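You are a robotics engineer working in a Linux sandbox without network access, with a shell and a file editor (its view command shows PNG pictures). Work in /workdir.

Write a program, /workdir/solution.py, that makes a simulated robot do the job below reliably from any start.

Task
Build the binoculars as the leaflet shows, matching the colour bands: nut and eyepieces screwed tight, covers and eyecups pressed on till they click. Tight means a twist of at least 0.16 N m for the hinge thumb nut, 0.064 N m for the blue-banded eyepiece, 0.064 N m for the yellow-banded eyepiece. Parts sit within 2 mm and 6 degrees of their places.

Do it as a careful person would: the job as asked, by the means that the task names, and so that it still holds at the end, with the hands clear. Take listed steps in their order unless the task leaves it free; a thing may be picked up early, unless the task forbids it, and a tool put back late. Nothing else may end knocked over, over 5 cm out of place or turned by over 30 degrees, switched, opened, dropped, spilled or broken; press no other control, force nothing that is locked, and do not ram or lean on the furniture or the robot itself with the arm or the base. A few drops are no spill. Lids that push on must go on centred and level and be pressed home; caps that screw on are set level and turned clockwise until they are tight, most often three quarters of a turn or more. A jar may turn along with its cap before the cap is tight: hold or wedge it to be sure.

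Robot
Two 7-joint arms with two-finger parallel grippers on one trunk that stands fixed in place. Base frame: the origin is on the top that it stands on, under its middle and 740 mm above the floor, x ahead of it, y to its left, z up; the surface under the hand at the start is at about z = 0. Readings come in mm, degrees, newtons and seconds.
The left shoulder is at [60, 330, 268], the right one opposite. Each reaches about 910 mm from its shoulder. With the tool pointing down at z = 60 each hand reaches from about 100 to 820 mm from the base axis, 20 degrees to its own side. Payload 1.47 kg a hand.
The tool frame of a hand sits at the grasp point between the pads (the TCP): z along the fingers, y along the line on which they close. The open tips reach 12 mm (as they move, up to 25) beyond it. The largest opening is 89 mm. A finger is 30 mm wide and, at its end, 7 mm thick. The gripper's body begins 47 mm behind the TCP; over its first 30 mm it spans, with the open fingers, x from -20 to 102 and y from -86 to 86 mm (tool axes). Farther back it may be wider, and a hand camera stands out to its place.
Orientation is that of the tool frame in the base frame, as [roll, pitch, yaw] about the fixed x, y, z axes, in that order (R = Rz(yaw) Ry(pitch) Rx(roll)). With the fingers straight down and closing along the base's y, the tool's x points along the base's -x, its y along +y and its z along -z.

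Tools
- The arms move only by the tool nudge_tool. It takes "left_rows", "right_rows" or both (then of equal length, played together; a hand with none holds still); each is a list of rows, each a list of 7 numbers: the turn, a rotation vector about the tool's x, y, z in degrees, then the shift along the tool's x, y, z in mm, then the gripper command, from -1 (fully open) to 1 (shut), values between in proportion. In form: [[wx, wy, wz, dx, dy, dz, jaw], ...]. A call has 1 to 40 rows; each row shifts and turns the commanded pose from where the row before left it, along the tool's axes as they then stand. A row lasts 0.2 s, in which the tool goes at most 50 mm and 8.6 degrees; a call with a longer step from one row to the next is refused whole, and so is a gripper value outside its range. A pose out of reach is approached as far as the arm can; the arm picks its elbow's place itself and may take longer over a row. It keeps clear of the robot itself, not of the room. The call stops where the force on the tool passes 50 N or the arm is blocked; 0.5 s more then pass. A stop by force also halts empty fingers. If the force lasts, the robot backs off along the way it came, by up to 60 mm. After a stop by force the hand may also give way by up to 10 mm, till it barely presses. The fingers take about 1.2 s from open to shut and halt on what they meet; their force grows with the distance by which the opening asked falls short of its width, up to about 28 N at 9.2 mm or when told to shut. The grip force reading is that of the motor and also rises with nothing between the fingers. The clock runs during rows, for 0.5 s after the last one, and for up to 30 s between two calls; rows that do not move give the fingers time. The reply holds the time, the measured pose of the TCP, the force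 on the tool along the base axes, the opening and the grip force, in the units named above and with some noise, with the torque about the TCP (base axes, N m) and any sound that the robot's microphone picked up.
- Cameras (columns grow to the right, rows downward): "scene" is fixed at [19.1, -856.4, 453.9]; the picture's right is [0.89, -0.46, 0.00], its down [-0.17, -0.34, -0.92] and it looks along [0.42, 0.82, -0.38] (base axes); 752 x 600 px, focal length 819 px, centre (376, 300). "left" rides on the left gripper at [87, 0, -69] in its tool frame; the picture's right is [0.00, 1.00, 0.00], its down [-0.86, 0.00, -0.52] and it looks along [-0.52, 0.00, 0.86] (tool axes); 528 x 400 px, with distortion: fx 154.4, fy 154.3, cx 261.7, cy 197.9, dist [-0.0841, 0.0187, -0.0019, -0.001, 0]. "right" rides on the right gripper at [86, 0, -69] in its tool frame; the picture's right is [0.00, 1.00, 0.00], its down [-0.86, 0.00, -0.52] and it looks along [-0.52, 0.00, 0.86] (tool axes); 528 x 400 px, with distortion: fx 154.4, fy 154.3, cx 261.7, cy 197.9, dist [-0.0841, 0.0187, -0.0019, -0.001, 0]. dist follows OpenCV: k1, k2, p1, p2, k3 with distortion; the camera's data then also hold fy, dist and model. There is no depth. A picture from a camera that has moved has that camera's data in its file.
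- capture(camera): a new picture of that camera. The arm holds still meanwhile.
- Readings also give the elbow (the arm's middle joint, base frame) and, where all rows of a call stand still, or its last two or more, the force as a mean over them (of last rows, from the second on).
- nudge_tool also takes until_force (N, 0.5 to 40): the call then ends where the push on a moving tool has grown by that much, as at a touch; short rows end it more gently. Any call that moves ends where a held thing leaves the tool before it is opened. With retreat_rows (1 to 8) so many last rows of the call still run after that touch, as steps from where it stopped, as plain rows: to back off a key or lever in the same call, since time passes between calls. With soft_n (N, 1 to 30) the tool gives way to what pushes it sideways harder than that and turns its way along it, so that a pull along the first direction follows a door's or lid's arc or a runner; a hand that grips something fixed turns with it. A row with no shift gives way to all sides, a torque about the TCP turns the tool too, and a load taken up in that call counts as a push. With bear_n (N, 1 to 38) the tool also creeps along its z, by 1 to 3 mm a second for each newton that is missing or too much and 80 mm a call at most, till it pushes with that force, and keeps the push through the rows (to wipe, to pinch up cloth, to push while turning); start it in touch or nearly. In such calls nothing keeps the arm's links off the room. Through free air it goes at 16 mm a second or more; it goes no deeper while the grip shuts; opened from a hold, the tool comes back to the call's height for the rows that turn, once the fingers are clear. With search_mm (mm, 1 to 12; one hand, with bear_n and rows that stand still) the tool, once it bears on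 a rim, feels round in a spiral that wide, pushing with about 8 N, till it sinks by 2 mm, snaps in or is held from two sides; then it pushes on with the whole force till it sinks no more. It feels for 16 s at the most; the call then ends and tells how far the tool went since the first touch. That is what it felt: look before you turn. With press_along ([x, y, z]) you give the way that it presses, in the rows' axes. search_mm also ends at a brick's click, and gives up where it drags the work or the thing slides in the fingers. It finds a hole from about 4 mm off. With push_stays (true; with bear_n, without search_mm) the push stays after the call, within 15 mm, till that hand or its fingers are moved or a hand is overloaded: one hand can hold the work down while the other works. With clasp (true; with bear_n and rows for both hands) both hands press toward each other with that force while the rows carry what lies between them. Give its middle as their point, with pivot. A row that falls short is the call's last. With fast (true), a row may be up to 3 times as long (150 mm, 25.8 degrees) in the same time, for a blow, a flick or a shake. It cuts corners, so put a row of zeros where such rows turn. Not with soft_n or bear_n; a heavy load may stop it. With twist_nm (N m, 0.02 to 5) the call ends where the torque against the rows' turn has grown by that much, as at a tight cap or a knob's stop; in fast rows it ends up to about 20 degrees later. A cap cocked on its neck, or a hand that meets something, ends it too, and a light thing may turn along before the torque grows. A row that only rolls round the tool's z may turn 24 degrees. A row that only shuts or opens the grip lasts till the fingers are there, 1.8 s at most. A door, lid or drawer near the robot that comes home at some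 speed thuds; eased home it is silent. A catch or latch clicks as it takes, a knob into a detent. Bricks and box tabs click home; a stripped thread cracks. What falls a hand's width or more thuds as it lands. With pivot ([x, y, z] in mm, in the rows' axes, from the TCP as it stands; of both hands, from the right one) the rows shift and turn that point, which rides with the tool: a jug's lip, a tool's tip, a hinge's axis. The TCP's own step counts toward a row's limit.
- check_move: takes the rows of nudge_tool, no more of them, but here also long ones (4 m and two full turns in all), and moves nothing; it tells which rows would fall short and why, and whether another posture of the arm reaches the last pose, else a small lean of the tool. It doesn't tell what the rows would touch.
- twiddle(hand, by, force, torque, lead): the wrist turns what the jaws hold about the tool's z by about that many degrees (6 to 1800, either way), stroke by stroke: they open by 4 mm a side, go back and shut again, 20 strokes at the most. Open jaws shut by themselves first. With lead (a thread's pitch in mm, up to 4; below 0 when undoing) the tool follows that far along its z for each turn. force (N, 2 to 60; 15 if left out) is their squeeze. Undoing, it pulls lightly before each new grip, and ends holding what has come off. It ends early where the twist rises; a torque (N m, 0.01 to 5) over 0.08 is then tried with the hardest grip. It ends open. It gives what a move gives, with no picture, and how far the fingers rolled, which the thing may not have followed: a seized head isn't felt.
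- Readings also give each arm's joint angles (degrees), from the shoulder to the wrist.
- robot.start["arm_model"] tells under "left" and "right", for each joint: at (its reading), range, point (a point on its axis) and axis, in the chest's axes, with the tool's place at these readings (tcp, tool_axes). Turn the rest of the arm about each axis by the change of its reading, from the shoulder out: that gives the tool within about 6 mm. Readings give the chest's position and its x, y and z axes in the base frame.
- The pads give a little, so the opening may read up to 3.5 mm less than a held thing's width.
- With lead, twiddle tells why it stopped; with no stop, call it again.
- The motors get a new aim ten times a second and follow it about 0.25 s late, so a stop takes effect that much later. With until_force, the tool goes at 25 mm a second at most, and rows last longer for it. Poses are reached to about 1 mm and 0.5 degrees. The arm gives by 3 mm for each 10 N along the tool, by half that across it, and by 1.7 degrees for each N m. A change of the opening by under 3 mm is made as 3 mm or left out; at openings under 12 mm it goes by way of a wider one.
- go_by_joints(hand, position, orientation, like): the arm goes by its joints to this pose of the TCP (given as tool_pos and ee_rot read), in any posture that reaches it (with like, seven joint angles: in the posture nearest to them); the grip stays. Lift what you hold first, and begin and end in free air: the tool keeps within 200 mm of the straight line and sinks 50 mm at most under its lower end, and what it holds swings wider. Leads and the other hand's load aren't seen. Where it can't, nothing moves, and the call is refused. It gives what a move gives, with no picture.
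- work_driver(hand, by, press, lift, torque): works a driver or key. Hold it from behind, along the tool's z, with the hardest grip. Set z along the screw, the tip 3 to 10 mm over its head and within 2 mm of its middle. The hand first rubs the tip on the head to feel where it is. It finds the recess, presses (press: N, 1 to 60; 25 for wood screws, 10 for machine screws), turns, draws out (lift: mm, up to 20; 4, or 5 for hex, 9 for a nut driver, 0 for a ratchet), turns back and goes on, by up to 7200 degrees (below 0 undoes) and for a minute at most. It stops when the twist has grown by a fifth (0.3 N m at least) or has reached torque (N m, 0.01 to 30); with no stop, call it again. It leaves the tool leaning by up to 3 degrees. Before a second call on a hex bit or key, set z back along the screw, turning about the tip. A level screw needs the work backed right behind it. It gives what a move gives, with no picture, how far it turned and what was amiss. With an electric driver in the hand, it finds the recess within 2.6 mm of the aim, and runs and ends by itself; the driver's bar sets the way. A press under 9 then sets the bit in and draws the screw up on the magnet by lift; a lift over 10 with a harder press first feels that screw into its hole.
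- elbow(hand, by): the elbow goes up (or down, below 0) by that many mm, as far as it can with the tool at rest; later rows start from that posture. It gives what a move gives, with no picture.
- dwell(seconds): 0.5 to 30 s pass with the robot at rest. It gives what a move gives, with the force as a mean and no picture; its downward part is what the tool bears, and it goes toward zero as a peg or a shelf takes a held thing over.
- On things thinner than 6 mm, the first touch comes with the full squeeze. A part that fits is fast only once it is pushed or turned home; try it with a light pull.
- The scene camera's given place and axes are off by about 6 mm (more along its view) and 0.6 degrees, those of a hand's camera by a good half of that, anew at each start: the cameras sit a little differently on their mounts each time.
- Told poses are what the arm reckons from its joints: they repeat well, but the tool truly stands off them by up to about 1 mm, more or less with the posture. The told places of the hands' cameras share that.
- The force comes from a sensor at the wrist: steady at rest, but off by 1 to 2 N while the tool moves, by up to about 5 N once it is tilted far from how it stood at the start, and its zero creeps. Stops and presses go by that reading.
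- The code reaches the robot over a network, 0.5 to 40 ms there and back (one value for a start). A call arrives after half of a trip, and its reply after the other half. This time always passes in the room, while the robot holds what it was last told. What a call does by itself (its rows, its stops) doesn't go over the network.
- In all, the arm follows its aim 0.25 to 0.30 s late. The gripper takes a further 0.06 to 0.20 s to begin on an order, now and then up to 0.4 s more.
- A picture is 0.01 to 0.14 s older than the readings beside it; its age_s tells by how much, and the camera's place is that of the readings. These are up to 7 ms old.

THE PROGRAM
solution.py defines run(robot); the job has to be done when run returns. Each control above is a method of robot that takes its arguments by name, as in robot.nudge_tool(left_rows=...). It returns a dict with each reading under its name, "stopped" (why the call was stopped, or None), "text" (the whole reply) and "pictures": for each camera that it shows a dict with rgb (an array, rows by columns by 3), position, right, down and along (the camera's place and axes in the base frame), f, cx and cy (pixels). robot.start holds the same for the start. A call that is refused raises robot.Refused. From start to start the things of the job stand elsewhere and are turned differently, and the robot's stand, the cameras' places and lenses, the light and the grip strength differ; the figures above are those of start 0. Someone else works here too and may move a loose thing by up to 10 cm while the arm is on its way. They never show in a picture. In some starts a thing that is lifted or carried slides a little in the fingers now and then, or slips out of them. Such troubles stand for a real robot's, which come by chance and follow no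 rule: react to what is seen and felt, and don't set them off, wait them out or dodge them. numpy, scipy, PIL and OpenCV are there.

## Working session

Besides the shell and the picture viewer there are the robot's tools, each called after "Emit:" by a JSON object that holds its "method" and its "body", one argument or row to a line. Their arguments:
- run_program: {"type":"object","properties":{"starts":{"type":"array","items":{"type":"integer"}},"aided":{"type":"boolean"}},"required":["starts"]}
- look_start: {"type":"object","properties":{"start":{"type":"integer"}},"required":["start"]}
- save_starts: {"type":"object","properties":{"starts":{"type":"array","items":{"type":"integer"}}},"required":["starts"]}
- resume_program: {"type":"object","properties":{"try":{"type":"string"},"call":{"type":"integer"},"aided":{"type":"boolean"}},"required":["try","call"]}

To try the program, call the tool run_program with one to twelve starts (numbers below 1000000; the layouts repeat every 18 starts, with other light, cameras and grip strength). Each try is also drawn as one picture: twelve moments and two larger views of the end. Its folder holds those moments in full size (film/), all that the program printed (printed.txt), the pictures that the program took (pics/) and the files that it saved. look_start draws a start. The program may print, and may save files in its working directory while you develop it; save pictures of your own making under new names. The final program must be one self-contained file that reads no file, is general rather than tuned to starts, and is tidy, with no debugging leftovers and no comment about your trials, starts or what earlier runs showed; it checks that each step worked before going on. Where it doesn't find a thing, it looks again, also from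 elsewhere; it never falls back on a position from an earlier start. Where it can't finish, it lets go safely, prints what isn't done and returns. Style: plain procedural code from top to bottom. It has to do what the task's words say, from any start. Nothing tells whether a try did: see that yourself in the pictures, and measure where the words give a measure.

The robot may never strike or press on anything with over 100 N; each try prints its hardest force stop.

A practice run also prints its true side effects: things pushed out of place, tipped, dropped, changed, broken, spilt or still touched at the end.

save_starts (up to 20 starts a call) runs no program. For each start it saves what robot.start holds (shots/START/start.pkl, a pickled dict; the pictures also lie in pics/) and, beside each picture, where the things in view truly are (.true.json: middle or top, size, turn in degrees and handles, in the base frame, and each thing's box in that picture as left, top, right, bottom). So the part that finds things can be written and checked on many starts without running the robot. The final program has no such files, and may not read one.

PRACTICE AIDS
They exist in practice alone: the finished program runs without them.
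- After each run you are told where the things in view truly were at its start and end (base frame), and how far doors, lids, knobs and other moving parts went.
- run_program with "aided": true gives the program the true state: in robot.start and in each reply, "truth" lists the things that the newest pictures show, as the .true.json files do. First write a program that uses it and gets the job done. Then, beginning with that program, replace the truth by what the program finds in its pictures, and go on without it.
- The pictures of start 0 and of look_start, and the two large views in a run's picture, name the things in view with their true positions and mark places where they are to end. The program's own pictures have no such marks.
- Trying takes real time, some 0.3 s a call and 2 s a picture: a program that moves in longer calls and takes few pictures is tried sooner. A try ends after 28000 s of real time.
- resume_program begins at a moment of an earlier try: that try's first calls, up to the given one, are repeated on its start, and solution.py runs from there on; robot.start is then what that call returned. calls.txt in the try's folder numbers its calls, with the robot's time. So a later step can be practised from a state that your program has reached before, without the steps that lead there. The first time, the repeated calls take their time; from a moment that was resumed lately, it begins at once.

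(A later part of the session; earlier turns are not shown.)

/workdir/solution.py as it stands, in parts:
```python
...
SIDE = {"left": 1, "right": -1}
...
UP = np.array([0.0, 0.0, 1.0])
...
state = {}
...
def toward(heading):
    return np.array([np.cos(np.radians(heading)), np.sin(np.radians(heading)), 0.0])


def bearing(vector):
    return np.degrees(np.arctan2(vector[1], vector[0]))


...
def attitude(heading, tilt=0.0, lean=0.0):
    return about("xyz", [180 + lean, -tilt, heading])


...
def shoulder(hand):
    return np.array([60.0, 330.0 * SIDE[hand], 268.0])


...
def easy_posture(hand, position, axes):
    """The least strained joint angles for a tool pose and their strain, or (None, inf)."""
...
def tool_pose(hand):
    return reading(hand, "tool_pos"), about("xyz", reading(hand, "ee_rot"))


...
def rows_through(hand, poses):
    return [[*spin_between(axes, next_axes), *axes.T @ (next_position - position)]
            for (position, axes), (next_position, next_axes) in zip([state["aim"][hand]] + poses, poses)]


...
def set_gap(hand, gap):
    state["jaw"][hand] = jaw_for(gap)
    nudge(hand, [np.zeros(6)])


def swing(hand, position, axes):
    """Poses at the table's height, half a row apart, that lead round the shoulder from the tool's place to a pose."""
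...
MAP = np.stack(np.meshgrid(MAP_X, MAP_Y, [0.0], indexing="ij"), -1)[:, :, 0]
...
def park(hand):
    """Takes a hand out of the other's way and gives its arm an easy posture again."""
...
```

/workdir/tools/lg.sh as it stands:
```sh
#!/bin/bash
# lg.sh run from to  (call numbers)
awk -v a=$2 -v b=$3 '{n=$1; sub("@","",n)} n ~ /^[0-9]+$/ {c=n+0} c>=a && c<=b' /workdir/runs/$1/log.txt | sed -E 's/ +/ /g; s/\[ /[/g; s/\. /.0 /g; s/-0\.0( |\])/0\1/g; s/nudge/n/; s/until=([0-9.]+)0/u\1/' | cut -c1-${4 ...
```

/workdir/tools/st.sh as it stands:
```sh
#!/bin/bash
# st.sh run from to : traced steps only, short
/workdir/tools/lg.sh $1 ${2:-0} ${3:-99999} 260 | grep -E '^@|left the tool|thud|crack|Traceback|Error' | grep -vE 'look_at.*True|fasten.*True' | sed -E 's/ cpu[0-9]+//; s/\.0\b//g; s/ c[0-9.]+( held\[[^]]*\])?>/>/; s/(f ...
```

```bash
cd /workdir; grep -H "heard" runs/032_start*/log.txt | sed -E 's/ +/ /g; s/runs.032_start//; s/.log.txt://; s/\[[^]]*\] \[[^]]*\] F/F/; s/STOP.*heard/STOP heard/; s/ q \[.*\]//; s/nudge/n/' | cut -c1-110; tools/lg.sh 032_start215 325 346 140 | grep -v "^@"
```

```text
202 339 665s r n2 F [-6.2 -5.9 26.9] M [-0.31, 0.17, -0.02] gap 34.4 heard: snap
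202 383 744s r n2 F [-4.8 -3.5 18.7] M [-0.03, 0.21, -0.03] gap 58.8 heard: snap
203 297 603s l n2 F [-2.9 5.1 17.6] M [0.17, 0.33, 0.09] gap 59.2 heard: snap
203 378 734s r n2 F [-3.4 0.6 14.2] M [-0.08, 0.19, -0.01] gap 33.6 heard: snap
203 722 1392s r n2 F [-3.4 -3. 19. ] M [-0.05, 0.19, 0.0] gap 24.4 heard: snap
203 942 1803s r n2 F [-4.1 -4. 21. ] M [-0.07, 0.21, 0.0] gap 24.9 heard: pop
203 944 1805s r n2 F [-4.9 -4.4 26.7] M [-0.11, 0.26, 0.01] gap 25.2 heard: snap
204 585 899s r n2 F [-3.7 -5.5 23.3] M [-0.13, 0.04, -0.03] gap 34.0 heard: snap
204 903 1529s r n2 F [-3.7 -5.3 23.5] M [-0.09, 0.19, 0.01] gap 34.5 heard: snap
204 904 1530s r n4 F [-0.5 -1.1 0.1] M [0.16, -0.09, -0.01] gap 36.8 STOP heard: pop
204 905 1532s r n5 F [-0.4 -1. 0.2] M [0.16, -0.09, 0.01] gap 36.8 heard: snap
209 345 670s l n2 F [-0.6 2.9 14.3] M [0.11, 0.11, -0.04] gap 33.7 heard: snap
209 456 897s l n2 F [-3. 5.2 17.2] M [0.19, 0.07, 0.01] gap 38.3 heard: snap
209 728 1359s l n2 F [-3.2 4.9 21. ] M [0.15, 0.15, -0.01] gap 25.1 heard: pop
209 729 1360s l n2 F [-4.5 5.3 24.1] M [0.21, 0.29, 0.0] gap 25.1 heard: snap
209 730 1361s l n4 F [ 0.1 0.6 -0.3] M [-0.08, 0.03, 0.0] gap 23.8 STOP heard: snap
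209 792 1448s r n2 F [-1.8 -4. 16.8] M [-0.15, 0.24, 0.01] gap 24.1 heard: pop, snap
209 793 1449s r n4 F [ 0.3 -0.7 1.5] M [0.06, 0.04, 0.02] gap 23.8 heard: snap
211 312 609s r n2 F [-2.9 -5.7 16.4] M [-0.24, 0.07, 0.01] gap 58.7 heard: snap
211 359 696s r n2 F [-4.9 -6.5 18.8] M [-0.16, 0.12, 0.03] gap 59.0 heard: snap
211 869 1779s l n2 F [-3.9 2.3 15.4] M [0.13, 0.05, -0.02] gap 24.8 heard: pop
211 870 1780s l n2 F [-3.3 3.3 17.1] M [0.2, 0.06, -0.02] gap 24.8 heard: snap
211 961 1888s r n2 F [-4. -3.2 17.9] M [-0.15, 0.08, 0.02] gap 24.5 heard: pop
211 963 1889s r n2 F [-4.2 -3.8 23.5] M [-0.17, 0.08, 0.01] gap 25.2 heard: snap
211 964 1890s r n4 F [-0.4 0.2 0.2] M [-0.07, -0.06, 0.02] gap 24.1 STOP heard: snap
215 344 668s l n2 F [-1.9 1.6 14.3] M [0.08, 0.15, 0.02] gap 32.4 heard: snap
215 345 669s l n4 F [ 0.8 0.4 -0.1] M [-0.04, 0.11, -0.02] gap 36.4 STOP heard: pop
 326 635s l n5 u4.0 [315.8 95.8 151.6] [90.0 -0.2 0.0 ] F [0.4 0.0 -0.3] M [0.0, 0.05, -0.01] gap 58.8 
 327 644s l n40 u2.5 [315.8 95.4 111.5] [90.0 -0.2 0.0 ] F [0.6 0.0 0.1] M [0.02, 0.07, -0.01] gap 58.8 
 328 646s l n14 u2.5 [316.3 95.2 105.0 ] [90.0 -0.2 0.0 ] F [0.3 0.3 0.7] M [-0.05, 0.03, -0.01] gap 58.8 STOP stopped in row 9 (left hand):
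 329 647s l n2 [316.7 95.3 104.9] [90.0 -0.2 0.0 ] F [-0.2 0.8 5.6] M [0.0, 0.12, -0.01] gap 58.8 
 330 648s l n2 [316.8 95.2 104.8] [90.0 -0.3 -0.1] F [-0.3 1.2 10.3] M [0.03, 0.12, -0.01] gap 58.8 
 331 649s l n2 [316.8 94.9 104.7] [90.0 -0.2 0.0 ] F [-2.3 2.8 15.1] M [0.06, 0.16, -0.02] gap 58.8 
 332 650s l n2 [316.9 94.8 104.7] [90.0 -0.1 0.0 ] F [-3.4 3.4 18.1] M [0.13, 0.24, -0.01] gap 58.8 
 333 651s l n2 [316.9 94.7 104.6] [90.0 0 0.1] F [-4.7 4.2 20.8] M [0.14, 0.27, -0.01] gap 58.8 
 truth let_go blue-banded prism cover [317.0, 96.0, 94.0] -90.0 0 in tool [1.3 0.1 10.6]
 335 653s l n1 [316.7 95.0 104.9] [90.0 -0.2 0.0 ] F [0.6 0.0 0.1] M [0.01, 0.07, -0.01] gap 70.8 
 336 655s l n5 [315.1 96.2 151.4] [90.0 -0.3 -0.1] F [0.4 -0.4 0.3] M [0.07, 0.06, -0.01] gap 70.8 
 337 657s l n10 [315.1 96.4 162.2] [41.2 0.2 0.3] F [0.4 0.1 -0.1] M [-0.02, 0.04, -0.01] gap 70.8 q [1 -25 40 147 19 54 68] 
 338 659s l n1 [315.1 96.4 162.2] [41.2 0.2 0.3] F [0.5 0.1 0.2] M [0.0, 0.06, -0.01] gap 36.8 
 339 662s l n12 u4.0 [314.8 96.3 138.0 ] [41.2 0 -0.1] F [0.7 -0.2 0.4] M [0.04, 0.09, -0.01] gap 36.8 
 340 664s l n11 u2.5 [315.5 96.0 134.8] [41.2 0 -0.1] F [0.4 0.1 0.5] M [0.01, 0.07, -0.01] gap 37.2 STOP stopped in row 6 (left hand): the 
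 341 664s l n2 [315.8 95.9 134.7] [41.2 0 0.0 ] F [-0.7 1.0 4.7] M [0.05, 0.13, -0.01] gap 37.2 
 342 665s l n2 [315.6 95.8 134.5] [41.2 0.1 -0.1] F [-0.4 1.5 8.3] M [0.06, 0.14, -0.01] gap 37.2 
 343 666s l n2 [315.9 95.6 134.3] [41.1 0.1 -0.1] F [-1.9 2.2 13.0 ] M [0.13, 0.23, -0.03] gap 38.0 
 344 668s l n2 [316.3 95.4 133.7] [41.1 -0.1 -0.1] F [-1.9 1.6 14.3] M [0.08, 0.15, 0.02] gap 32.4 heard: snap
 345 669s l n4 [315.4 96.8 160.7] [41.1 0 -0.2] F [0.8 0.4 -0.1] M [-0.04, 0.11, -0.02] gap 36.4 STOP stopped in row 4 (left hand): the held
 346 671s l n5 [316.4 95.2 179.1] [40.9 0 -0.1] F [0.7 -0.1 -0.3] M [0.02, 0.09, -0.01] gap 36.4 
```

```bash
cd /workdir; tools/lg.sh 032_start202 562 578 200 | cut -c1-200 | grep -v "truth\|measured\|looked"; echo; tools/st.sh 032_start213 560 830 150 | grep -v "take -> True"; tools/lg.sh 032_start213 620 632 150 | grep -v "^@"
```

```text
 562 1099s r n1 [385.0 170.6 30.0 ] [-34.9 60.2 0.1] F [-0.1 -0.1 -0.6] M [-0.03, -0.07, 0.02] gap 35.6 
 563 1100s r n5 [364.7 184.6 44.3] [-34.9 60.2 0.1] F [0.1 -0.1 -0.6] M [-0.04, -0.06, 0.01] gap 35.6 
@563 1100s put_down <right stand yellow eyepiece [400.0 160.] -125 spec[0.0 -30.0 0.0 2.6 9.0 ] c0.6 held[-16.0 0 31.2]> [-11.0 -36.0 123.] -> True cpu0
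 564 1101s r n38 [364.8 184.5 44.3] [-34.9 60.2 0.1] F [0.1 -0.1 -0.7] M [-0.05, -0.06, 0.01] gap 35.6 q [59 64 34 69 -78 102 141] 
 565 1102s r n24 u8.0 [364.8 184.5 44.3] [-34.9 60.2 0.1] F [0.4 -0.2 -0.7] M [-0.05, -0.04, -0.01] gap 35.6 
@566 1102s choose_grip yellow eyepiece [-11.0 -36.0 123.] [0] -> <left seat yellow eyepiece [400.0 160.] -125 spec[30 0 0 22 0] c0.3> cpu0
 567 1103s l n1 [250.1 658.8 319.4] [60.0 0.2 -0.4] F [0.0 -0.7 -0.9] M [0.1, 0.0, 0.0] gap 36.4 
 568 1109s l n24 [400.4 160.3 122.3] [-94.8 0.1 0.1] F [-0.2 -0.7 -0.8] M [0.1, -0.02, -0.01] gap 36.4 q [21 -8 6 144 1 43 -69] 
@569 1109s look_at <left seat yellow eyepiece [400.7 160.9] -125 spec[30 0 0 22 0] c0.3> -> True cpu0
 570 1110s l n3 [401.4 160.5 86.7] [-94.8 0.1 0.1] F [-0.2 -1.0 -0.7] M [0.13, -0.04, -0.01] gap 36.4 
 571 1111s l n1 u4.0 [400.4 160.8 78.7] [-94.8 0.1 0.1] F [-0.3 -0.7 -0.8] M [0.08, -0.04, -0.01] gap 36.4 
 573 1112s l n3 u4.0 [401.7 160.0 67.2] [-94.7 0.1 0.2] F [1.5 -0.6 0.5] M [0.1, 0.04, 0.0] gap 36.0 
 574 1114s l n7 u4.0 [402.0 159.5 64.7] [-94.8 0.1 0.1] F [0.8 -1.1 0.6] M [0.13, 0.01, -0.01] gap 36.0 STOP stopped in row 3 (left hand): the force on the tool changed by as much
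 575 1114s l n1 [401.0 159.9 64.8] [-94.7 0.1 0.1] F [1.9 -1.9 -0.1] M [0.1, -0.01, 0.03] gap 36.0 
 576 1116s l n5 [400.6 160.6 119.2] [-94.8 0.1 0.2] F [-0.3 -0.6 -1.2] M [0.08, -0.03, -0.01] gap 36.4 
@576 1116s take <left seat yellow eyepiece [400.6 160.3] -125 spec[30 0 0 22 0] c0.3> -> False cpu0
 577 1119s r n38 [386.9 163.9 98.1] [-34.4 62.8 0.6] F [1.1 -1.1 0.3] M [0.11, 0.05, 0.08] gap 35.6 q [102 57 -38 82 -29 73 122] STOP stopped in row 5 (left hand): the force on the tool passed its lim
 578 1120s r n18 u8.0 [382.7 160.1 106.5] [-34.3 61.2 0.7] F [-0.8 -2.3 0.3] M [-0.11, -0.11, -0.05] gap 36.0 STOP stopped in row 3 (right hand): the force on the tool changed by as muc

@590 1116s put_down -> True
@591 1116s choose <right stand blue cover [334.7 380.9] 271 spec[0 -30 0 13 -3]>
@634 1144s put_down -> True
@635 1144s choose <right stand blue cover [334.7 380.3] 271 spec[0 -30 0 13 -3]>
@678 1173s put_down -> True
@679 1173s choose <right stand blue cover [335.9 381.3] 271 spec[0 -30 0 13 -3]>
@722 1202s put_down -> True
@723 1202s choose <right stand blue cover [335.6 381.1] 271 spec[0 -30 0 13 -3]>
@766 1230s put_down -> True
@767 1230s choose <right stand blue cover [335.7 380.6] 272 spec[0 -30 0 13 -3]>
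@810 1256s put_down -> False
 628 1134s r n3 [334.3 382.2 52.8] [-89.2 -30.2 0.0 ] F [-0.1 -0.4 0.5] M [-0.02, 0.0, -0.03] gap 59.2 
 629 1136s r n6 [334.3 383.6 100.4] [-89.2 -30.2 0.0 ] F [-0.1 -0.5 0.6] M [-0.02, -0.01, -0.03] gap 59.2 
 630 1139s r n13 u4.0 [334.8 383.3 48.3] [-89.0 -29.8 0.3] F [-0.2 -0.5 0.4] M [-0.01, -0.03, -0.04] gap 58.8 
 631 1142s r n19 u2.5 [335.2 382.4 43.8] [-89.0 -29.7 0.3] F [0.0 -0.2 1.5] M [-0.03, 0.0, -0.04] gap 58.8 STOP stopped in row 10 (right hand): the fo
 truth let_go blue-banded prism cover [335.0, 380.0, 30.0] -94.0 93 in tool [8.9 0.3 10.8]
```

```bash
cd /workdir; tools/st.sh 032_start213 495 592 150 | grep -v "take -> True" | head -8; tools/lg.sh 032_start213 598 628 260 | sed -E 's/row [0-9, ]+ \(/(/; s/short by.*degrees;//' | cut -c1-170 | grep -v "truth\|measured" | awk '{k=$0; gsub(/[0-9]+/,"",k)} !s[k]++' | head -12;  tools/lg.sh 032_start213 592 595 170 | grep " q "; echo; tools/st.sh 032_start204 600 1330 130 | grep -v "take -> True\|feel_in -> True" | head -40; tools/lg.sh 032_start215 356 362 170
```

```text
@497 1037s feel_in -> True
@500 1040s do_step bare prism [9 -45.8 83 ] 88 -> True
@502 1045s choose <right stand blue cover [334.2 382.1] 271 spec[0 -30 0 13 -3]>
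@546 1087s put_down -> True
@547 1087s choose <right stand blue cover [334.8 381.6] 271 spec[0 -30 0 13 -3]>
@590 1116s put_down -> True
@591 1116s choose <right stand blue cover [334.7 380.9] 271 spec[0 -30 0 13 -3]>
 598 1124s r n3 u4.0 [333.7 383.0 89.0 ] [-89.1 -30.2 0.1] F [0.0 -0.8 0.7] M [0.03, -0.01, -0.02] gap 71.2 
 599 1128s r n17 u4.0 [334.5 382.5 38.5] [-89.2 -30.2 0.0 ] F [-0.2 -0.4 1.0 ] M [-0.02, -0.02, -0.04] gap 71.2 
 600 1130s r n1 [334.5 382.5 38.5] [-89.2 -30.2 0.0 ] F [-0.2 -0.3 1.0 ] M [-0.03, -0.01, -0.04] gap 59.2 
@601 1130s take <right stand blue cover [334.7 380.3] 271 spec[0 -30 0 13 -3] c0.6 held[-24.0 0.0 25.]> -> True cpu0
 SHORT right (row 15: the arm would meet the other arm;  another posture of the arm reaches the last pose)
 SHORT right (row 8: the arm is stretched;  another posture of the arm reaches the last pose)
 SHORT right (row 6: the arm is stretched;  no clear posture reaches the last pose from here; it does with the
 628 1134s r n3 [334.3 382.2 52.8] [-89.2 -30.2 0.0 ] F [-0.1 -0.4 0.5] M [-0.02, 0.0, -0.03] gap 59.2 

@602 933s take -> False
@633 992s take_stock [14] -> None
@636 1017s choose <left move yellow cover [192.1 -290.7] 82 spec[270 -15 0 15 0]>
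@648 1046s take -> False
@679 1104s take_stock [14] -> None
@681 1127s choose <left move yellow cover [182.7 -324.8] 90 spec[270 -30 0 30 0]>
@693 1151s take -> False
@726 1221s take_stock [14] -> None
@727 1221s choose <right move yellow cover [182.5 -322.3] 95 spec[270 -30 0 30 0]>
@738 1255s take -> False
@769 1313s take_stock [14] -> None
@771 1334s choose <left move yellow cover [181.1 -319.2] 100 spec[270 -30 0 15 0]>
@790 1371s put_down -> True
@792 1380s choose <right stand yellow cover [180 -200.] 43 spec[0 -30 0 13 -3]>
@810 1413s put_down -> True
@847 1425s choose <right move yellow cover [160 180.] -11 spec[0 -15 0 30 0]>
@868 1465s put_down -> True
@870 1470s choose <right seat yellow cover [400 -120.] 62 spec[90 0 0 21 0]>
@890 1510s push right 18 -> False
@897 1522s touch_top right [265.7 -46.3 110.7] (-41.00 -221.00) 37 -> -0.27
@903 1529s push right 40 -> True
 904 1530s r n4 [264.7 -47.7 161 ] [138.9 -0.1 0.2] STOP stopped in row 4 (right hand): the held thing left the tool; the comma he
@905 1532s do_step yellow cover [0 -46 59.2] 104 -> True
@907 1539s choose <right move blue eyepiece [266 194.5] 267 spec[90 0 0 12 0.]>
@925 1571s put_down -> True
@928 1583s choose <left stand blue eyepiece [180 200.] -13 spec[0 -30 0 2.6 9 ]>
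@946 1616s put_down -> True
@1006 1616s choose <left move blue eyepiece [180 -200.] 103 spec[30 -15 0 12 0]>
@1030 1656s put_down -> True
@1031 1656s choose <left seat blue eyepiece [460 300.] -34 spec[30 0 0 22 0]>
@1059 1718s screw_tight -> True
@1066 1729s touch_top left [255.1 36.3 145.9] range(0, 360, 30) 14 -> -0.17
@1067 1730s do_step blue eyepiece [-11 36 123.] 129 -> True
@1068 1730s choose <left move yellow eyepiece [152.3 -64.7] 61 spec[180 0 0 12 0.]>
@1086 1757s put_down -> True
@1089 1761s choose <left stand yellow eyepiece [460 300.] 176 spec[0 -30 0 2.6 9 ]>
@1100 1788s take -> False
@1133 1860s take_stock [14] -> None
@1136 1873s choose <left stand yellow eyepiece [459.8 302.2] 174 spec[0 -30 0 2.6 9 ]>
@1155 1914s put_down -> True
 356 691s r n18 u4.0 [316.6 -329.6 38.3] [-112.3 -30.1 -0.3] F [-0.2 -0.6 -0.1] M [0.11, -0.01, 0.0] gap 70.8 
 357 693s r n1 [316.6 -329.1 38.3] [-112.3 -30.1 -0.3] F [-0.4 -1.0 -0.1] M [0.13, -0.04, -0.01] gap 58.8 
 truth seat_in_hand yellow-banded prism cover [315.0, -332.0, 29.0] -143.0 90 in tool [7.5 0.3 6.4]
@358 693s take <right stand yellow cover [314.7 -332.2] 248 spec[0 -30 0 13 -3] c1.6 held[-22.9 -0.1 24.2]> -> True cpu0
 360 695s r n3 [316.4 -329.1 52.5] [-112.3 -30.1 -0.3] F [-0.2 -0.8 -0.5] M [0.12, 0.0, -0.01] gap 58.8 
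 361 701s r n36 [395.9 -213.8 102.6] [81.2 47.1 -0.3] F [-0.3 -1.0 0.2] M [0.1, -0.02, -0.05] gap 0.0 q [76 -52 -91 161 -14 24 -82] STOP stopped in row 29 (right hand): t
@361 701s put_down <right stand yellow cover [314.7 -332.2] 248 spec[0 -30 0 13 -3] c1.6 held[-22.9 -0.1 24.2]> [0.0 -46.0 59.2] -> False cpu0
 362 706s r n22 [249.7 -659.5 319.7] [-60.1 0 -0.3] F [-0.2 -0.8 -0.5] M [0.13, -0.01, 0.0] gap 0.0 q [-20 -24 -32 121 -13 80 12] 
```

```bash
cd /workdir
cat src/[a-g]*.py > solution.py; cat >> solution.py <<'E'

import pickle,re
def run(robot):
    state.update(robot=robot, reply=robot.start, jaw=dict.fromkeys(SIDE, -1.0), body=np.array([316.,0,0]), pin={}, parts=[], fitted=[], furniture=np.clip(2.4 * (MAP[..., 0] - 390), 140, 272))
    state.update(aim={hand: tool_pose(hand) for hand in SIDE})
    for h in SIDE: park(h)
    for h in SIDE: set_gap(h,45)
    print(state['reply']['left_elbow'],state['reply']['right_elbow'],state['reply']['left_joint angles'])
    rng=np.random.default_rng(int(robot.start['left_tool_pos'][1]*10)%1000); out=[]
    for n in range(420):
        hand=('left','right')[n%2]; sg=SIDE[hand]
        target=[np.array([0,0,0.]),np.array([60,-330.*sg,0]),np.array([60,330.*sg,0])][rng.choice(3,p=[.35,.45,.2])]
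        a=rng.uniform(-80,80); z=rng.choice([30,45,100,160])
        while 1:
            p0=target+toward(a)*330+z*UP; b=bearing(p0-shoulder(hand))
            ax=attitude(b+rng.uniform(-150,150),rng.choice([0,0,0,-30,-15,15,30,60,60]),rng.choice([0,0,0,12,-12,25,-25]))
            if easy_posture(hand,p0,ax)[1]<1.2: break
            a=rng.uniform(-80,80)
        sw=swing(hand,p0,ax); sw=[(p+(320+(z-320)*k/(len(sw)-1))*UP,f) for k,(p,f) in enumerate(sw)]
        sw=[sw[int(round(k))] for k in np.linspace(0,len(sw)-1,11)[1:]]
        poses=sw+[(p0-toward(a)*9*k,ax) for k in range(1,31)]
        r=robot.check_move(**{hand+'_rows':[[*map(float,row),state['jaw'][hand]] for row in rows_through(hand,poses)]})
        t=r.get(hand+' hand would fall short'); m=re.search(r'\(row (\d+): ([^;]*)',str(t))
        if n==0: print({k:str(v)[:300] for k,v in r.items()})
        out.append((hand,poses,int(m[1])-1 if m else None,m[2] if m else ''))
    pickle.dump(out,open('cm.pk','wb'))
E
```

```text
(no output)
```

Emit:
{"method": "run_program", "body": {
  "starts": [0,1]
}}

```text
start 0: the program ran to its end; ended at 25 s after 424 calls; force stops 0; side effects: none; picture: runs/033_start0/film.png
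truly, at the start (base frame, mm): hinge collar middle [410.0, 177.0, 7.0], turned 132.0 degrees; red hinge ring middle [388.0, -234.0, 5.0], turned -170.0 degrees; mounted prism middle [215.0, 195.0, 10.0], turned -47.0 degrees; bare prism middle [333.0, 180.0, 10.0], turned -53.0 degrees; dioptre ring middle [255.0, 339.0, 5.0], turned 156.0 degrees; mounted prism middle [393.0, -154.0, 10.0], turned 120.0 degrees; bare prism middle [404.0, -423.0, 10.0], turned -170.0 degrees; dioptre ring middle [410.0, -327.0, 5.0], turned -97.0 degrees; hinge thumb nut middle [112.0, -84.0, 7.0], turned -93.0 degrees; blue-banded prism cover middle [407.0, 16.0, 29.0], turned -116.0 degrees; blue-banded eyepiece middle [334.0, -171.0, 12.0], turned 135.0 degrees; rubber eyecup middle [108.0, 204.0, 9.0], turned -23.0 degrees; yellow-banded prism cover middle [277.0, -363.0, 29.0], turned 39.0 degrees; yellow-banded eyepiece middle [182.0, -222.0, 12.0], turned -157.0 degrees; rubber eyecup middle [429.0, -89.0, 9.0], turned 156.0 degrees; binocular body middle [316.0, -50.0, 57.0], turned -90.0 degrees
truly, at the end (base frame, mm): hinge collar middle [410.0, 177.0, 7.0], turned 132.0 degrees; red hinge ring middle [388.0, -234.0, 5.0], turned -170.0 degrees; mounted prism middle [215.0, 195.0, 10.0], turned -47.0 degrees; bare prism middle [333.0, 180.0, 10.0], turned -53.0 degrees; dioptre ring middle [255.0, 339.0, 5.0], turned 156.0 degrees; mounted prism middle [393.0, -154.0, 10.0], turned 120.0 degrees; bare prism middle [404.0, -423.0, 10.0], turned -170.0 degrees; dioptre ring middle [410.0, -327.0, 5.0], turned -97.0 degrees; hinge thumb nut middle [112.0, -84.0, 7.0], turned -93.0 degrees; blue-banded prism cover middle [407.0, 16.0, 29.0], turned -116.0 degrees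; blue-banded eyepiece middle [334.0, -171.0, 12.0], turned 135.0 degrees; rubber eyecup middle [108.0, 204.0, 9.0], turned -23.0 degrees; yellow-banded prism cover middle [277.0, -363.0, 29.0], turned 39.0 degrees; yellow-banded eyepiece middle [182.0, -222.0, 12.0], turned -157.0 degrees; rubber eyecup middle [429.0, -89.0, 9.0], turned 156.0 degrees
[-21.9, 328.9, 554.0] [-51.1, -354.9, 542.9] [-20.7, -23.6, -32.0, 121.0, -12.5, 79.5, 11.9]
{'stopped': 'None', 'text': "left hand would fall short: row 40 (row 40: the arm would meet the robot's body; short by 9.0 mm and 0.0 degrees; no clear posture reaches the last pose from here; it does with the tool turned by [-4.0, 15.0, 0.0] degrees about the base axes)", 'left hand would fall short': "row 40 (row 40: the arm would meet the robot's body; short by 9.0 mm and 0.0 degrees; no clear posture reaches the last pose from here; it does with the tool turned by [-4.0, 15.0, 0.0] degrees about the base axes)", 'pictures': '{}'}

start 1: the program ran to its end; ended at 35 s after 424 calls; force stops 0; side effects: none; picture: runs/033_start1/film.png
truly, at the start (base frame, mm): hinge collar middle [411.0, 106.0, 7.0], turned -173.0 degrees; red hinge ring middle [243.0, -137.0, 5.0], turned -106.0 degrees; mounted prism middle [230.0, 337.0, 10.0], turned 45.0 degrees; bare prism middle [339.0, 224.0, 10.0], turned 158.0 degrees; dioptre ring middle [451.0, 231.0, 5.0], turned 139.0 degrees; mounted prism middle [169.0, 34.0, 10.0], turned -142.0 degrees; bare prism middle [488.0, -193.0, 10.0], turned -122.0 degrees; dioptre ring middle [182.0, -310.0, 5.0], turned 130.0 degrees; hinge thumb nut middle [297.0, -174.0, 7.0], turned 153.0 degrees; blue-banded prism cover middle [449.0, 393.0, 29.0], turned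 72.0 degrees; blue-banded eyepiece middle [232.0, 123.0, 12.0], turned 79.0 degrees; rubber eyecup middle [405.0, -119.0, 9.0], turned -32.0 degrees; yellow-banded prism cover middle [365.0, -356.0, 29.0], turned 43.0 degrees; yellow-banded eyepiece middle [174.0, -132.0, 12.0], turned -62.0 degrees; rubber eyecup middle [397.0, -37.0, 9.0], turned 160.0 degrees; binocular body middle [316.0, 0.0, 57.0], turned -90.0 degrees
truly, at the end (base frame, mm): hinge collar middle [411.0, 106.0, 7.0], turned -173.0 degrees; red hinge ring middle [243.0, -137.0, 5.0], turned -106.0 degrees; mounted prism middle [230.0, 337.0, 10.0], turned 45.0 degrees; bare prism middle [339.0, 224.0, 10.0], turned 158.0 degrees; dioptre ring middle [451.0, 231.0, 5.0], turned 139.0 degrees; mounted prism middle [169.0, 34.0, 10.0], turned -142.0 degrees; bare prism middle [488.0, -193.0, 10.0], turned -122.0 degrees; dioptre ring middle [182.0, -310.0, 5.0], turned 130.0 degrees; hinge thumb nut middle [297.0, -174.0, 7.0], turned 153.0 degrees; blue-banded prism cover middle [449.0, 393.0, 29.0], turned 72.0 degrees; blue-banded eyepiece middle [232.0, 123.0, 12.0], turned 79.0 degrees; rubber eyecup middle [405.0, -119.0, 9.0], turned -32.0 degrees; yellow-banded prism cover middle [365.0, -356.0, 29.0], turned 43.0 degrees; yellow-banded eyepiece middle [174.0, -132.0, 12.0], turned -62.0 degrees; rubber eyecup middle [397.0, -37.0, 9.0], turned 160.0 degrees
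[-17.2, 325.0, 555.1] [-32.0, -337.2, 551.2] [-23.5, -23.1, -29.9, 121.2, -11.5, 79.1, 10.6]
{'stopped': 'None', 'text': "left hand would fall short: row 36, 37, 38, 39, 40 (row 36: the arm would meet the robot's body; short by 10.0 mm and 0.0 degrees; no clear posture reaches the last pose from here)", 'left hand would fall short': "row 36, 37, 38, 39, 40 (row 36: the arm would meet the robot's body; short by 10.0 mm and 0.0 degrees; no clear posture reaches the last pose from here)", 'pictures': '{}'}
```

```bash
cd /workdir; wc -l src/*; cat mk.sh; cat src/a_head* src/b_arm*
```

```text
   62 src/a_head.py
  156 src/b_arm.py
   45 src/c_cam.py
   58 src/d_map.py
   48 src/d_parts.py
  123 src/e_find.py
  157 src/f_fit.py
   81 src/f_mount.py
  188 src/g_plan.py
  213 src/h_take.py
  190 src/i_fit.py
 1321 total
#!/bin/bash
# mk.sh [final | statefile [last]]
cd /workdir
if [ "$1" = final ]; then cat src/*.py > solution.py; else (cat src/*.py tools/dev.py; echo "RESUME='$1'; LAST=${2:-99}") > solution.py; fi
python3 -m py_compile solution.py && wc -l solution.py
"""Builds the binoculars: finds the parts with the hand cameras and fits them in the leaflet's order.

Lengths are in mm and angles in degrees. A hand's attitude is a heading (where its camera side
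points on the table), a tilt about the closing line (above 0 raises the camera) and a sideways lean.
"""
import contextlib
import functools
import itertools

import cv2
import numpy as np
from scipy.ndimage import gaussian_filter1d, maximum_filter1d
from scipy.optimize import least_squares
from scipy.spatial.transform import Rotation

SIDE = {"left": 1, "right": -1}
OTHER = {"left": "right", "right": "left"}
UP = np.array([0.0, 0.0, 1.0])
FULL_GAP = 89.0
CAMERA_ON_TOOL = np.array([87.0, 0.0, -69.0])

state = {}


# ---------------------------------------------------------------- geometry

def wrap(angle):
    return (angle + 180) % 360 - 180


def toward(heading):
    return np.array([np.cos(np.radians(heading)), np.sin(np.radians(heading)), 0.0])


def bearing(vector):
    return np.degrees(np.arctan2(vector[1], vector[0]))


def about(axis, angle):
    return Rotation.from_euler(axis, angle, degrees=True).as_matrix()


def attitude(heading, tilt=0.0, lean=0.0):
    return about("xyz", [180 + lean, -tilt, heading])


def angles_of(axes):
    roll, pitch, yaw = Rotation.from_matrix(axes).as_euler("xyz", degrees=True)
    return yaw, -pitch, wrap(roll - 180)


def unit(vectors):
    return vectors / np.maximum(np.linalg.norm(vectors, axis=-1, keepdims=True), 1e-9)


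def dot(a, b):
    return (a * b).sum(-1)


def angle_about(a, b, axis):
    return np.degrees(np.arctan2(dot(np.cross(a, b), axis), dot(a, b)))


# ---------------------------------------------------------------- arms

JOINT_LOW = np.array([-170, -110, -170, 5, -170, -90, -165])
JOINT_HIGH = np.array([170, 112, 170, 172, 170, 172, 165])
ROLL_RANGE = 145


def shoulder(hand):
    return np.array([60.0, 330.0 * SIDE[hand], 268.0])


def tip_reach(gap):
    """How far the finger tips stand beyond the TCP at this opening."""
    return np.sqrt(55 ** 2 - (gap / 2 - 9) ** 2) - 30.04


def easy_posture(hand, position, axes):
    """The least strained joint angles for a tool pose and their strain, or (None, inf)."""
    sign = -SIDE[hand]
    q7 = np.tile(np.arange(-164, 165, 4.0), 4)
    fold, flip = np.repeat([[1, 1, -1, -1], [1, -1, 1, -1]], len(q7) // 4, axis=1)
    roll, z7 = np.radians(sign * q7)[:, None], axes[:, 2]
    x6 = np.sin(roll) * axes[:, 1] - np.cos(roll) * axes[:, 0]
    span = position - 246.8 * z7 + 76 * x6 - shoulder(hand)
    length, line = np.linalg.norm(span, axis=1), unit(span)
    upper, fore = np.hypot(293, 52.5), np.hypot(342.5, 77.5)
    bend = (length ** 2 - upper ** 2 - fore ** 2) / (2 * upper * fore)
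    q4 = np.arccos(np.clip(bend, -1, 1)) + np.arctan2(52.5, 293) + np.arctan2(77.5, 342.5)
    sideways, forward = dot(line, x6), dot(line, z7)
    lean = (342.5 + 293 * np.cos(q4) + 52.5 * np.sin(q4)) / length / np.maximum(np.hypot(sideways, forward), 1e-9)
    pitch = (np.arctan2(sideways, forward) + fold * np.arccos(np.clip(lean, -1, 1)))[:, None]
    z4 = np.cos(pitch) * z7 + np.sin(pitch) * x6
    x4 = unit(line - dot(line, z4)[:, None] * z4) * np.sign(52.5 * np.cos(q4) - 293 * np.sin(q4) - 77.5)[:, None]
    y4 = np.cross(z4, x4)
    z3 = np.cos(q4)[:, None] * z4 - np.sin(q4)[:, None] * x4
    y2, y6 = unit(np.cross(UP, z3)) * flip[:, None], np.cross(z7, x6)
    joints = np.c_[sign * angle_about(np.array([0.0, 1.0, 0.0]), y2, UP), angle_about(UP, z3, y2),
                   sign * angle_about(y2, y4, z3), np.degrees(q4), sign * angle_about(y4, y6, z4),
                   angle_about(z4, z7, y6), q7]
    joints = joints[(abs(bend) < 1) & (abs(lean) < 1) & np.all((joints > JOINT_LOW) & (joints < JOINT_HIGH), axis=1)]
    if not len(joints):
        return None, np.inf
    margin = np.minimum(joints - JOINT_LOW, JOINT_HIGH - joints)
    swivel = joints[:, 2] * np.minimum(abs(joints[:, 1]) / 15, 1)
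    strain = (swivel / 60) ** 2 + (joints[:, 4] / 90) ** 2 + (np.maximum(1 - margin / 20, 0) ** 2).sum(1)
    return joints[np.argmin(strain)], strain.min()


def command(name, **arguments):
    reply = getattr(state["robot"], name)(**arguments)
    if "left_tool_pos" in reply and name != "check_move":
        state["reply"] = reply
    return reply


def reading(hand, name):
    return np.array(state["reply"][hand + "_" + name], float)


def tool_pose(hand):
    return reading(hand, "tool_pos"), about("xyz", reading(hand, "ee_rot"))


def turned(axes, spin):
    return axes @ Rotation.from_rotvec(spin, degrees=True).as_matrix()


def spin_between(axes, other_axes):
    return Rotation.from_matrix(axes.T @ other_axes).as_rotvec(degrees=True)


def rows_through(hand, poses):
    return [[*spin_between(axes, next_axes), *axes.T @ (next_position - position)]
            for (position, axes), (next_position, next_axes) in zip([state["aim"][hand]] + poses, poses)]


def arrived(hand, position, axes):
    now, now_axes = tool_pose(hand)
    return np.linalg.norm(now - position) < 7 and np.linalg.norm(spin_between(now_axes, axes)) < 3


def nudge(hand, rows, **options):
    """Plays rows of six numbers with the jaws as they are; tells whether the hand was stopped or fell short.

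    Rows start from the commanded pose, which no reading gives, so it is tracked here and drawn toward the measured one.
    """
    position, axes = state["aim"][hand]
    for row in rows:
        position, axes = position + axes @ row[3:], turned(axes, row[:3])
    reply = command("nudge_tool", **{hand + "_rows": [[*map(float, row), state["jaw"][hand]] for row in rows]}, **options)
    halted = bool(reply["stopped"]) or not arrived(hand, position, axes)
    now, now_axes = tool_pose(hand)
    trust = 0 if halted else 0.75
    state["aim"][hand] = (now + (position - now) * trust * np.exp(-np.linalg.norm(np.array(rows)[:, 3:].sum(0)) / 150),
                          turned(now_axes, trust * spin_between(now_axes, axes)))
    return halted


def follow(hand, poses, step=45.0, rest=0, **options):
    """Moves through the poses in steps that a row can make; tells whether the hand was stopped or fell short."""
    steps = []
    for (position, axes), (next_position, next_axes) in zip([state["aim"][hand]] + poses, poses):
        shift, spin = next_position - position, spin_between(axes, next_axes)
        count = int(max(np.linalg.norm(shift) / step, np.linalg.norm(spin) / 8.2)) + 1
        steps += [(position + share * shift, turned(axes, share * spin)) for share in np.arange(1, count + 1) / count]
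    rows = rows_through(hand, steps + steps[-1:] * rest)
    return any(nudge(hand, rows[first:first + 40], **options) for first in range(0, len(rows), 40))


def feel_to(hand, position, axes, step=4.0, force=4.0):
    """Moves gently; tells whether the hand met something on the way."""
    return follow(hand, [(position, axes)], step=step, until_force=force)


def rise(hand, by, **options):
    position, axes = state["aim"][hand]
    return follow(hand, [(position + by * UP, axes)], step=min(by / 2, 20), **options)


def jaw_for(gap):
    return float(np.clip(1 - 2 * gap / FULL_GAP, -1, 1))


def set_gap(hand, gap):
    state["jaw"][hand] = jaw_for(gap)
    nudge(hand, [np.zeros(6)])


def swing(hand, position, axes):
    """Poses at the table's height, half a row apart, that lead round the shoulder from the tool's place to a pose."""
    joints = easy_posture(hand, position, axes)[0]
    ends = []
    for (point, frame), roll in ((state["aim"][hand], reading(hand, "joint angles")[6]),
                                 ((position, axes), 0.0 if joints is None else joints[6])):
        offset = point - shoulder(hand)
        heading, tilt, lean = angles_of(frame)
        twist = roll * SIDE[hand] + wrap(heading - bearing(offset) - roll * SIDE[hand])
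        ends.append(np.array([np.hypot(*offset[:2]), bearing(offset), twist, tilt, lean]))
    change = ends[1] - ends[0]
    length = np.hypot(change[0], np.radians(change[1]) * max(ends[0][0], ends[1][0]))
    count = int(max(length / 37, np.linalg.norm([change[1] + change[2], *change[3:]]) / 7.9)) + 1
    return [(shoulder(hand) * [1, 1, 0] + radius * toward(azimuth), attitude(azimuth + twist, tilt, lean))
            for radius, azimuth, twist, tilt, lean in np.linspace(ends[0], ends[1], 2 * count + 1)]


def reachable(hand, poses):
    poses = poses[:-4:len(poses) // 30 + 1] + poses[-4:]
    rows = [[*map(float, row), state["jaw"][hand]] for row in rows_through(hand, poses)]
    return hand + " hand would fall short" not in command("check_move", **{hand + "_rows": rows})


def tangled(hand):
    """Tells whether the elbow has swung far out or the wrist has turned over."""
    joints = reading(hand, "joint angles")
    return abs(joints[2]) * min(abs(joints[1]) / 15, 1) > 50 or abs(joints[4]) > 60 or joints[5] < 0
```

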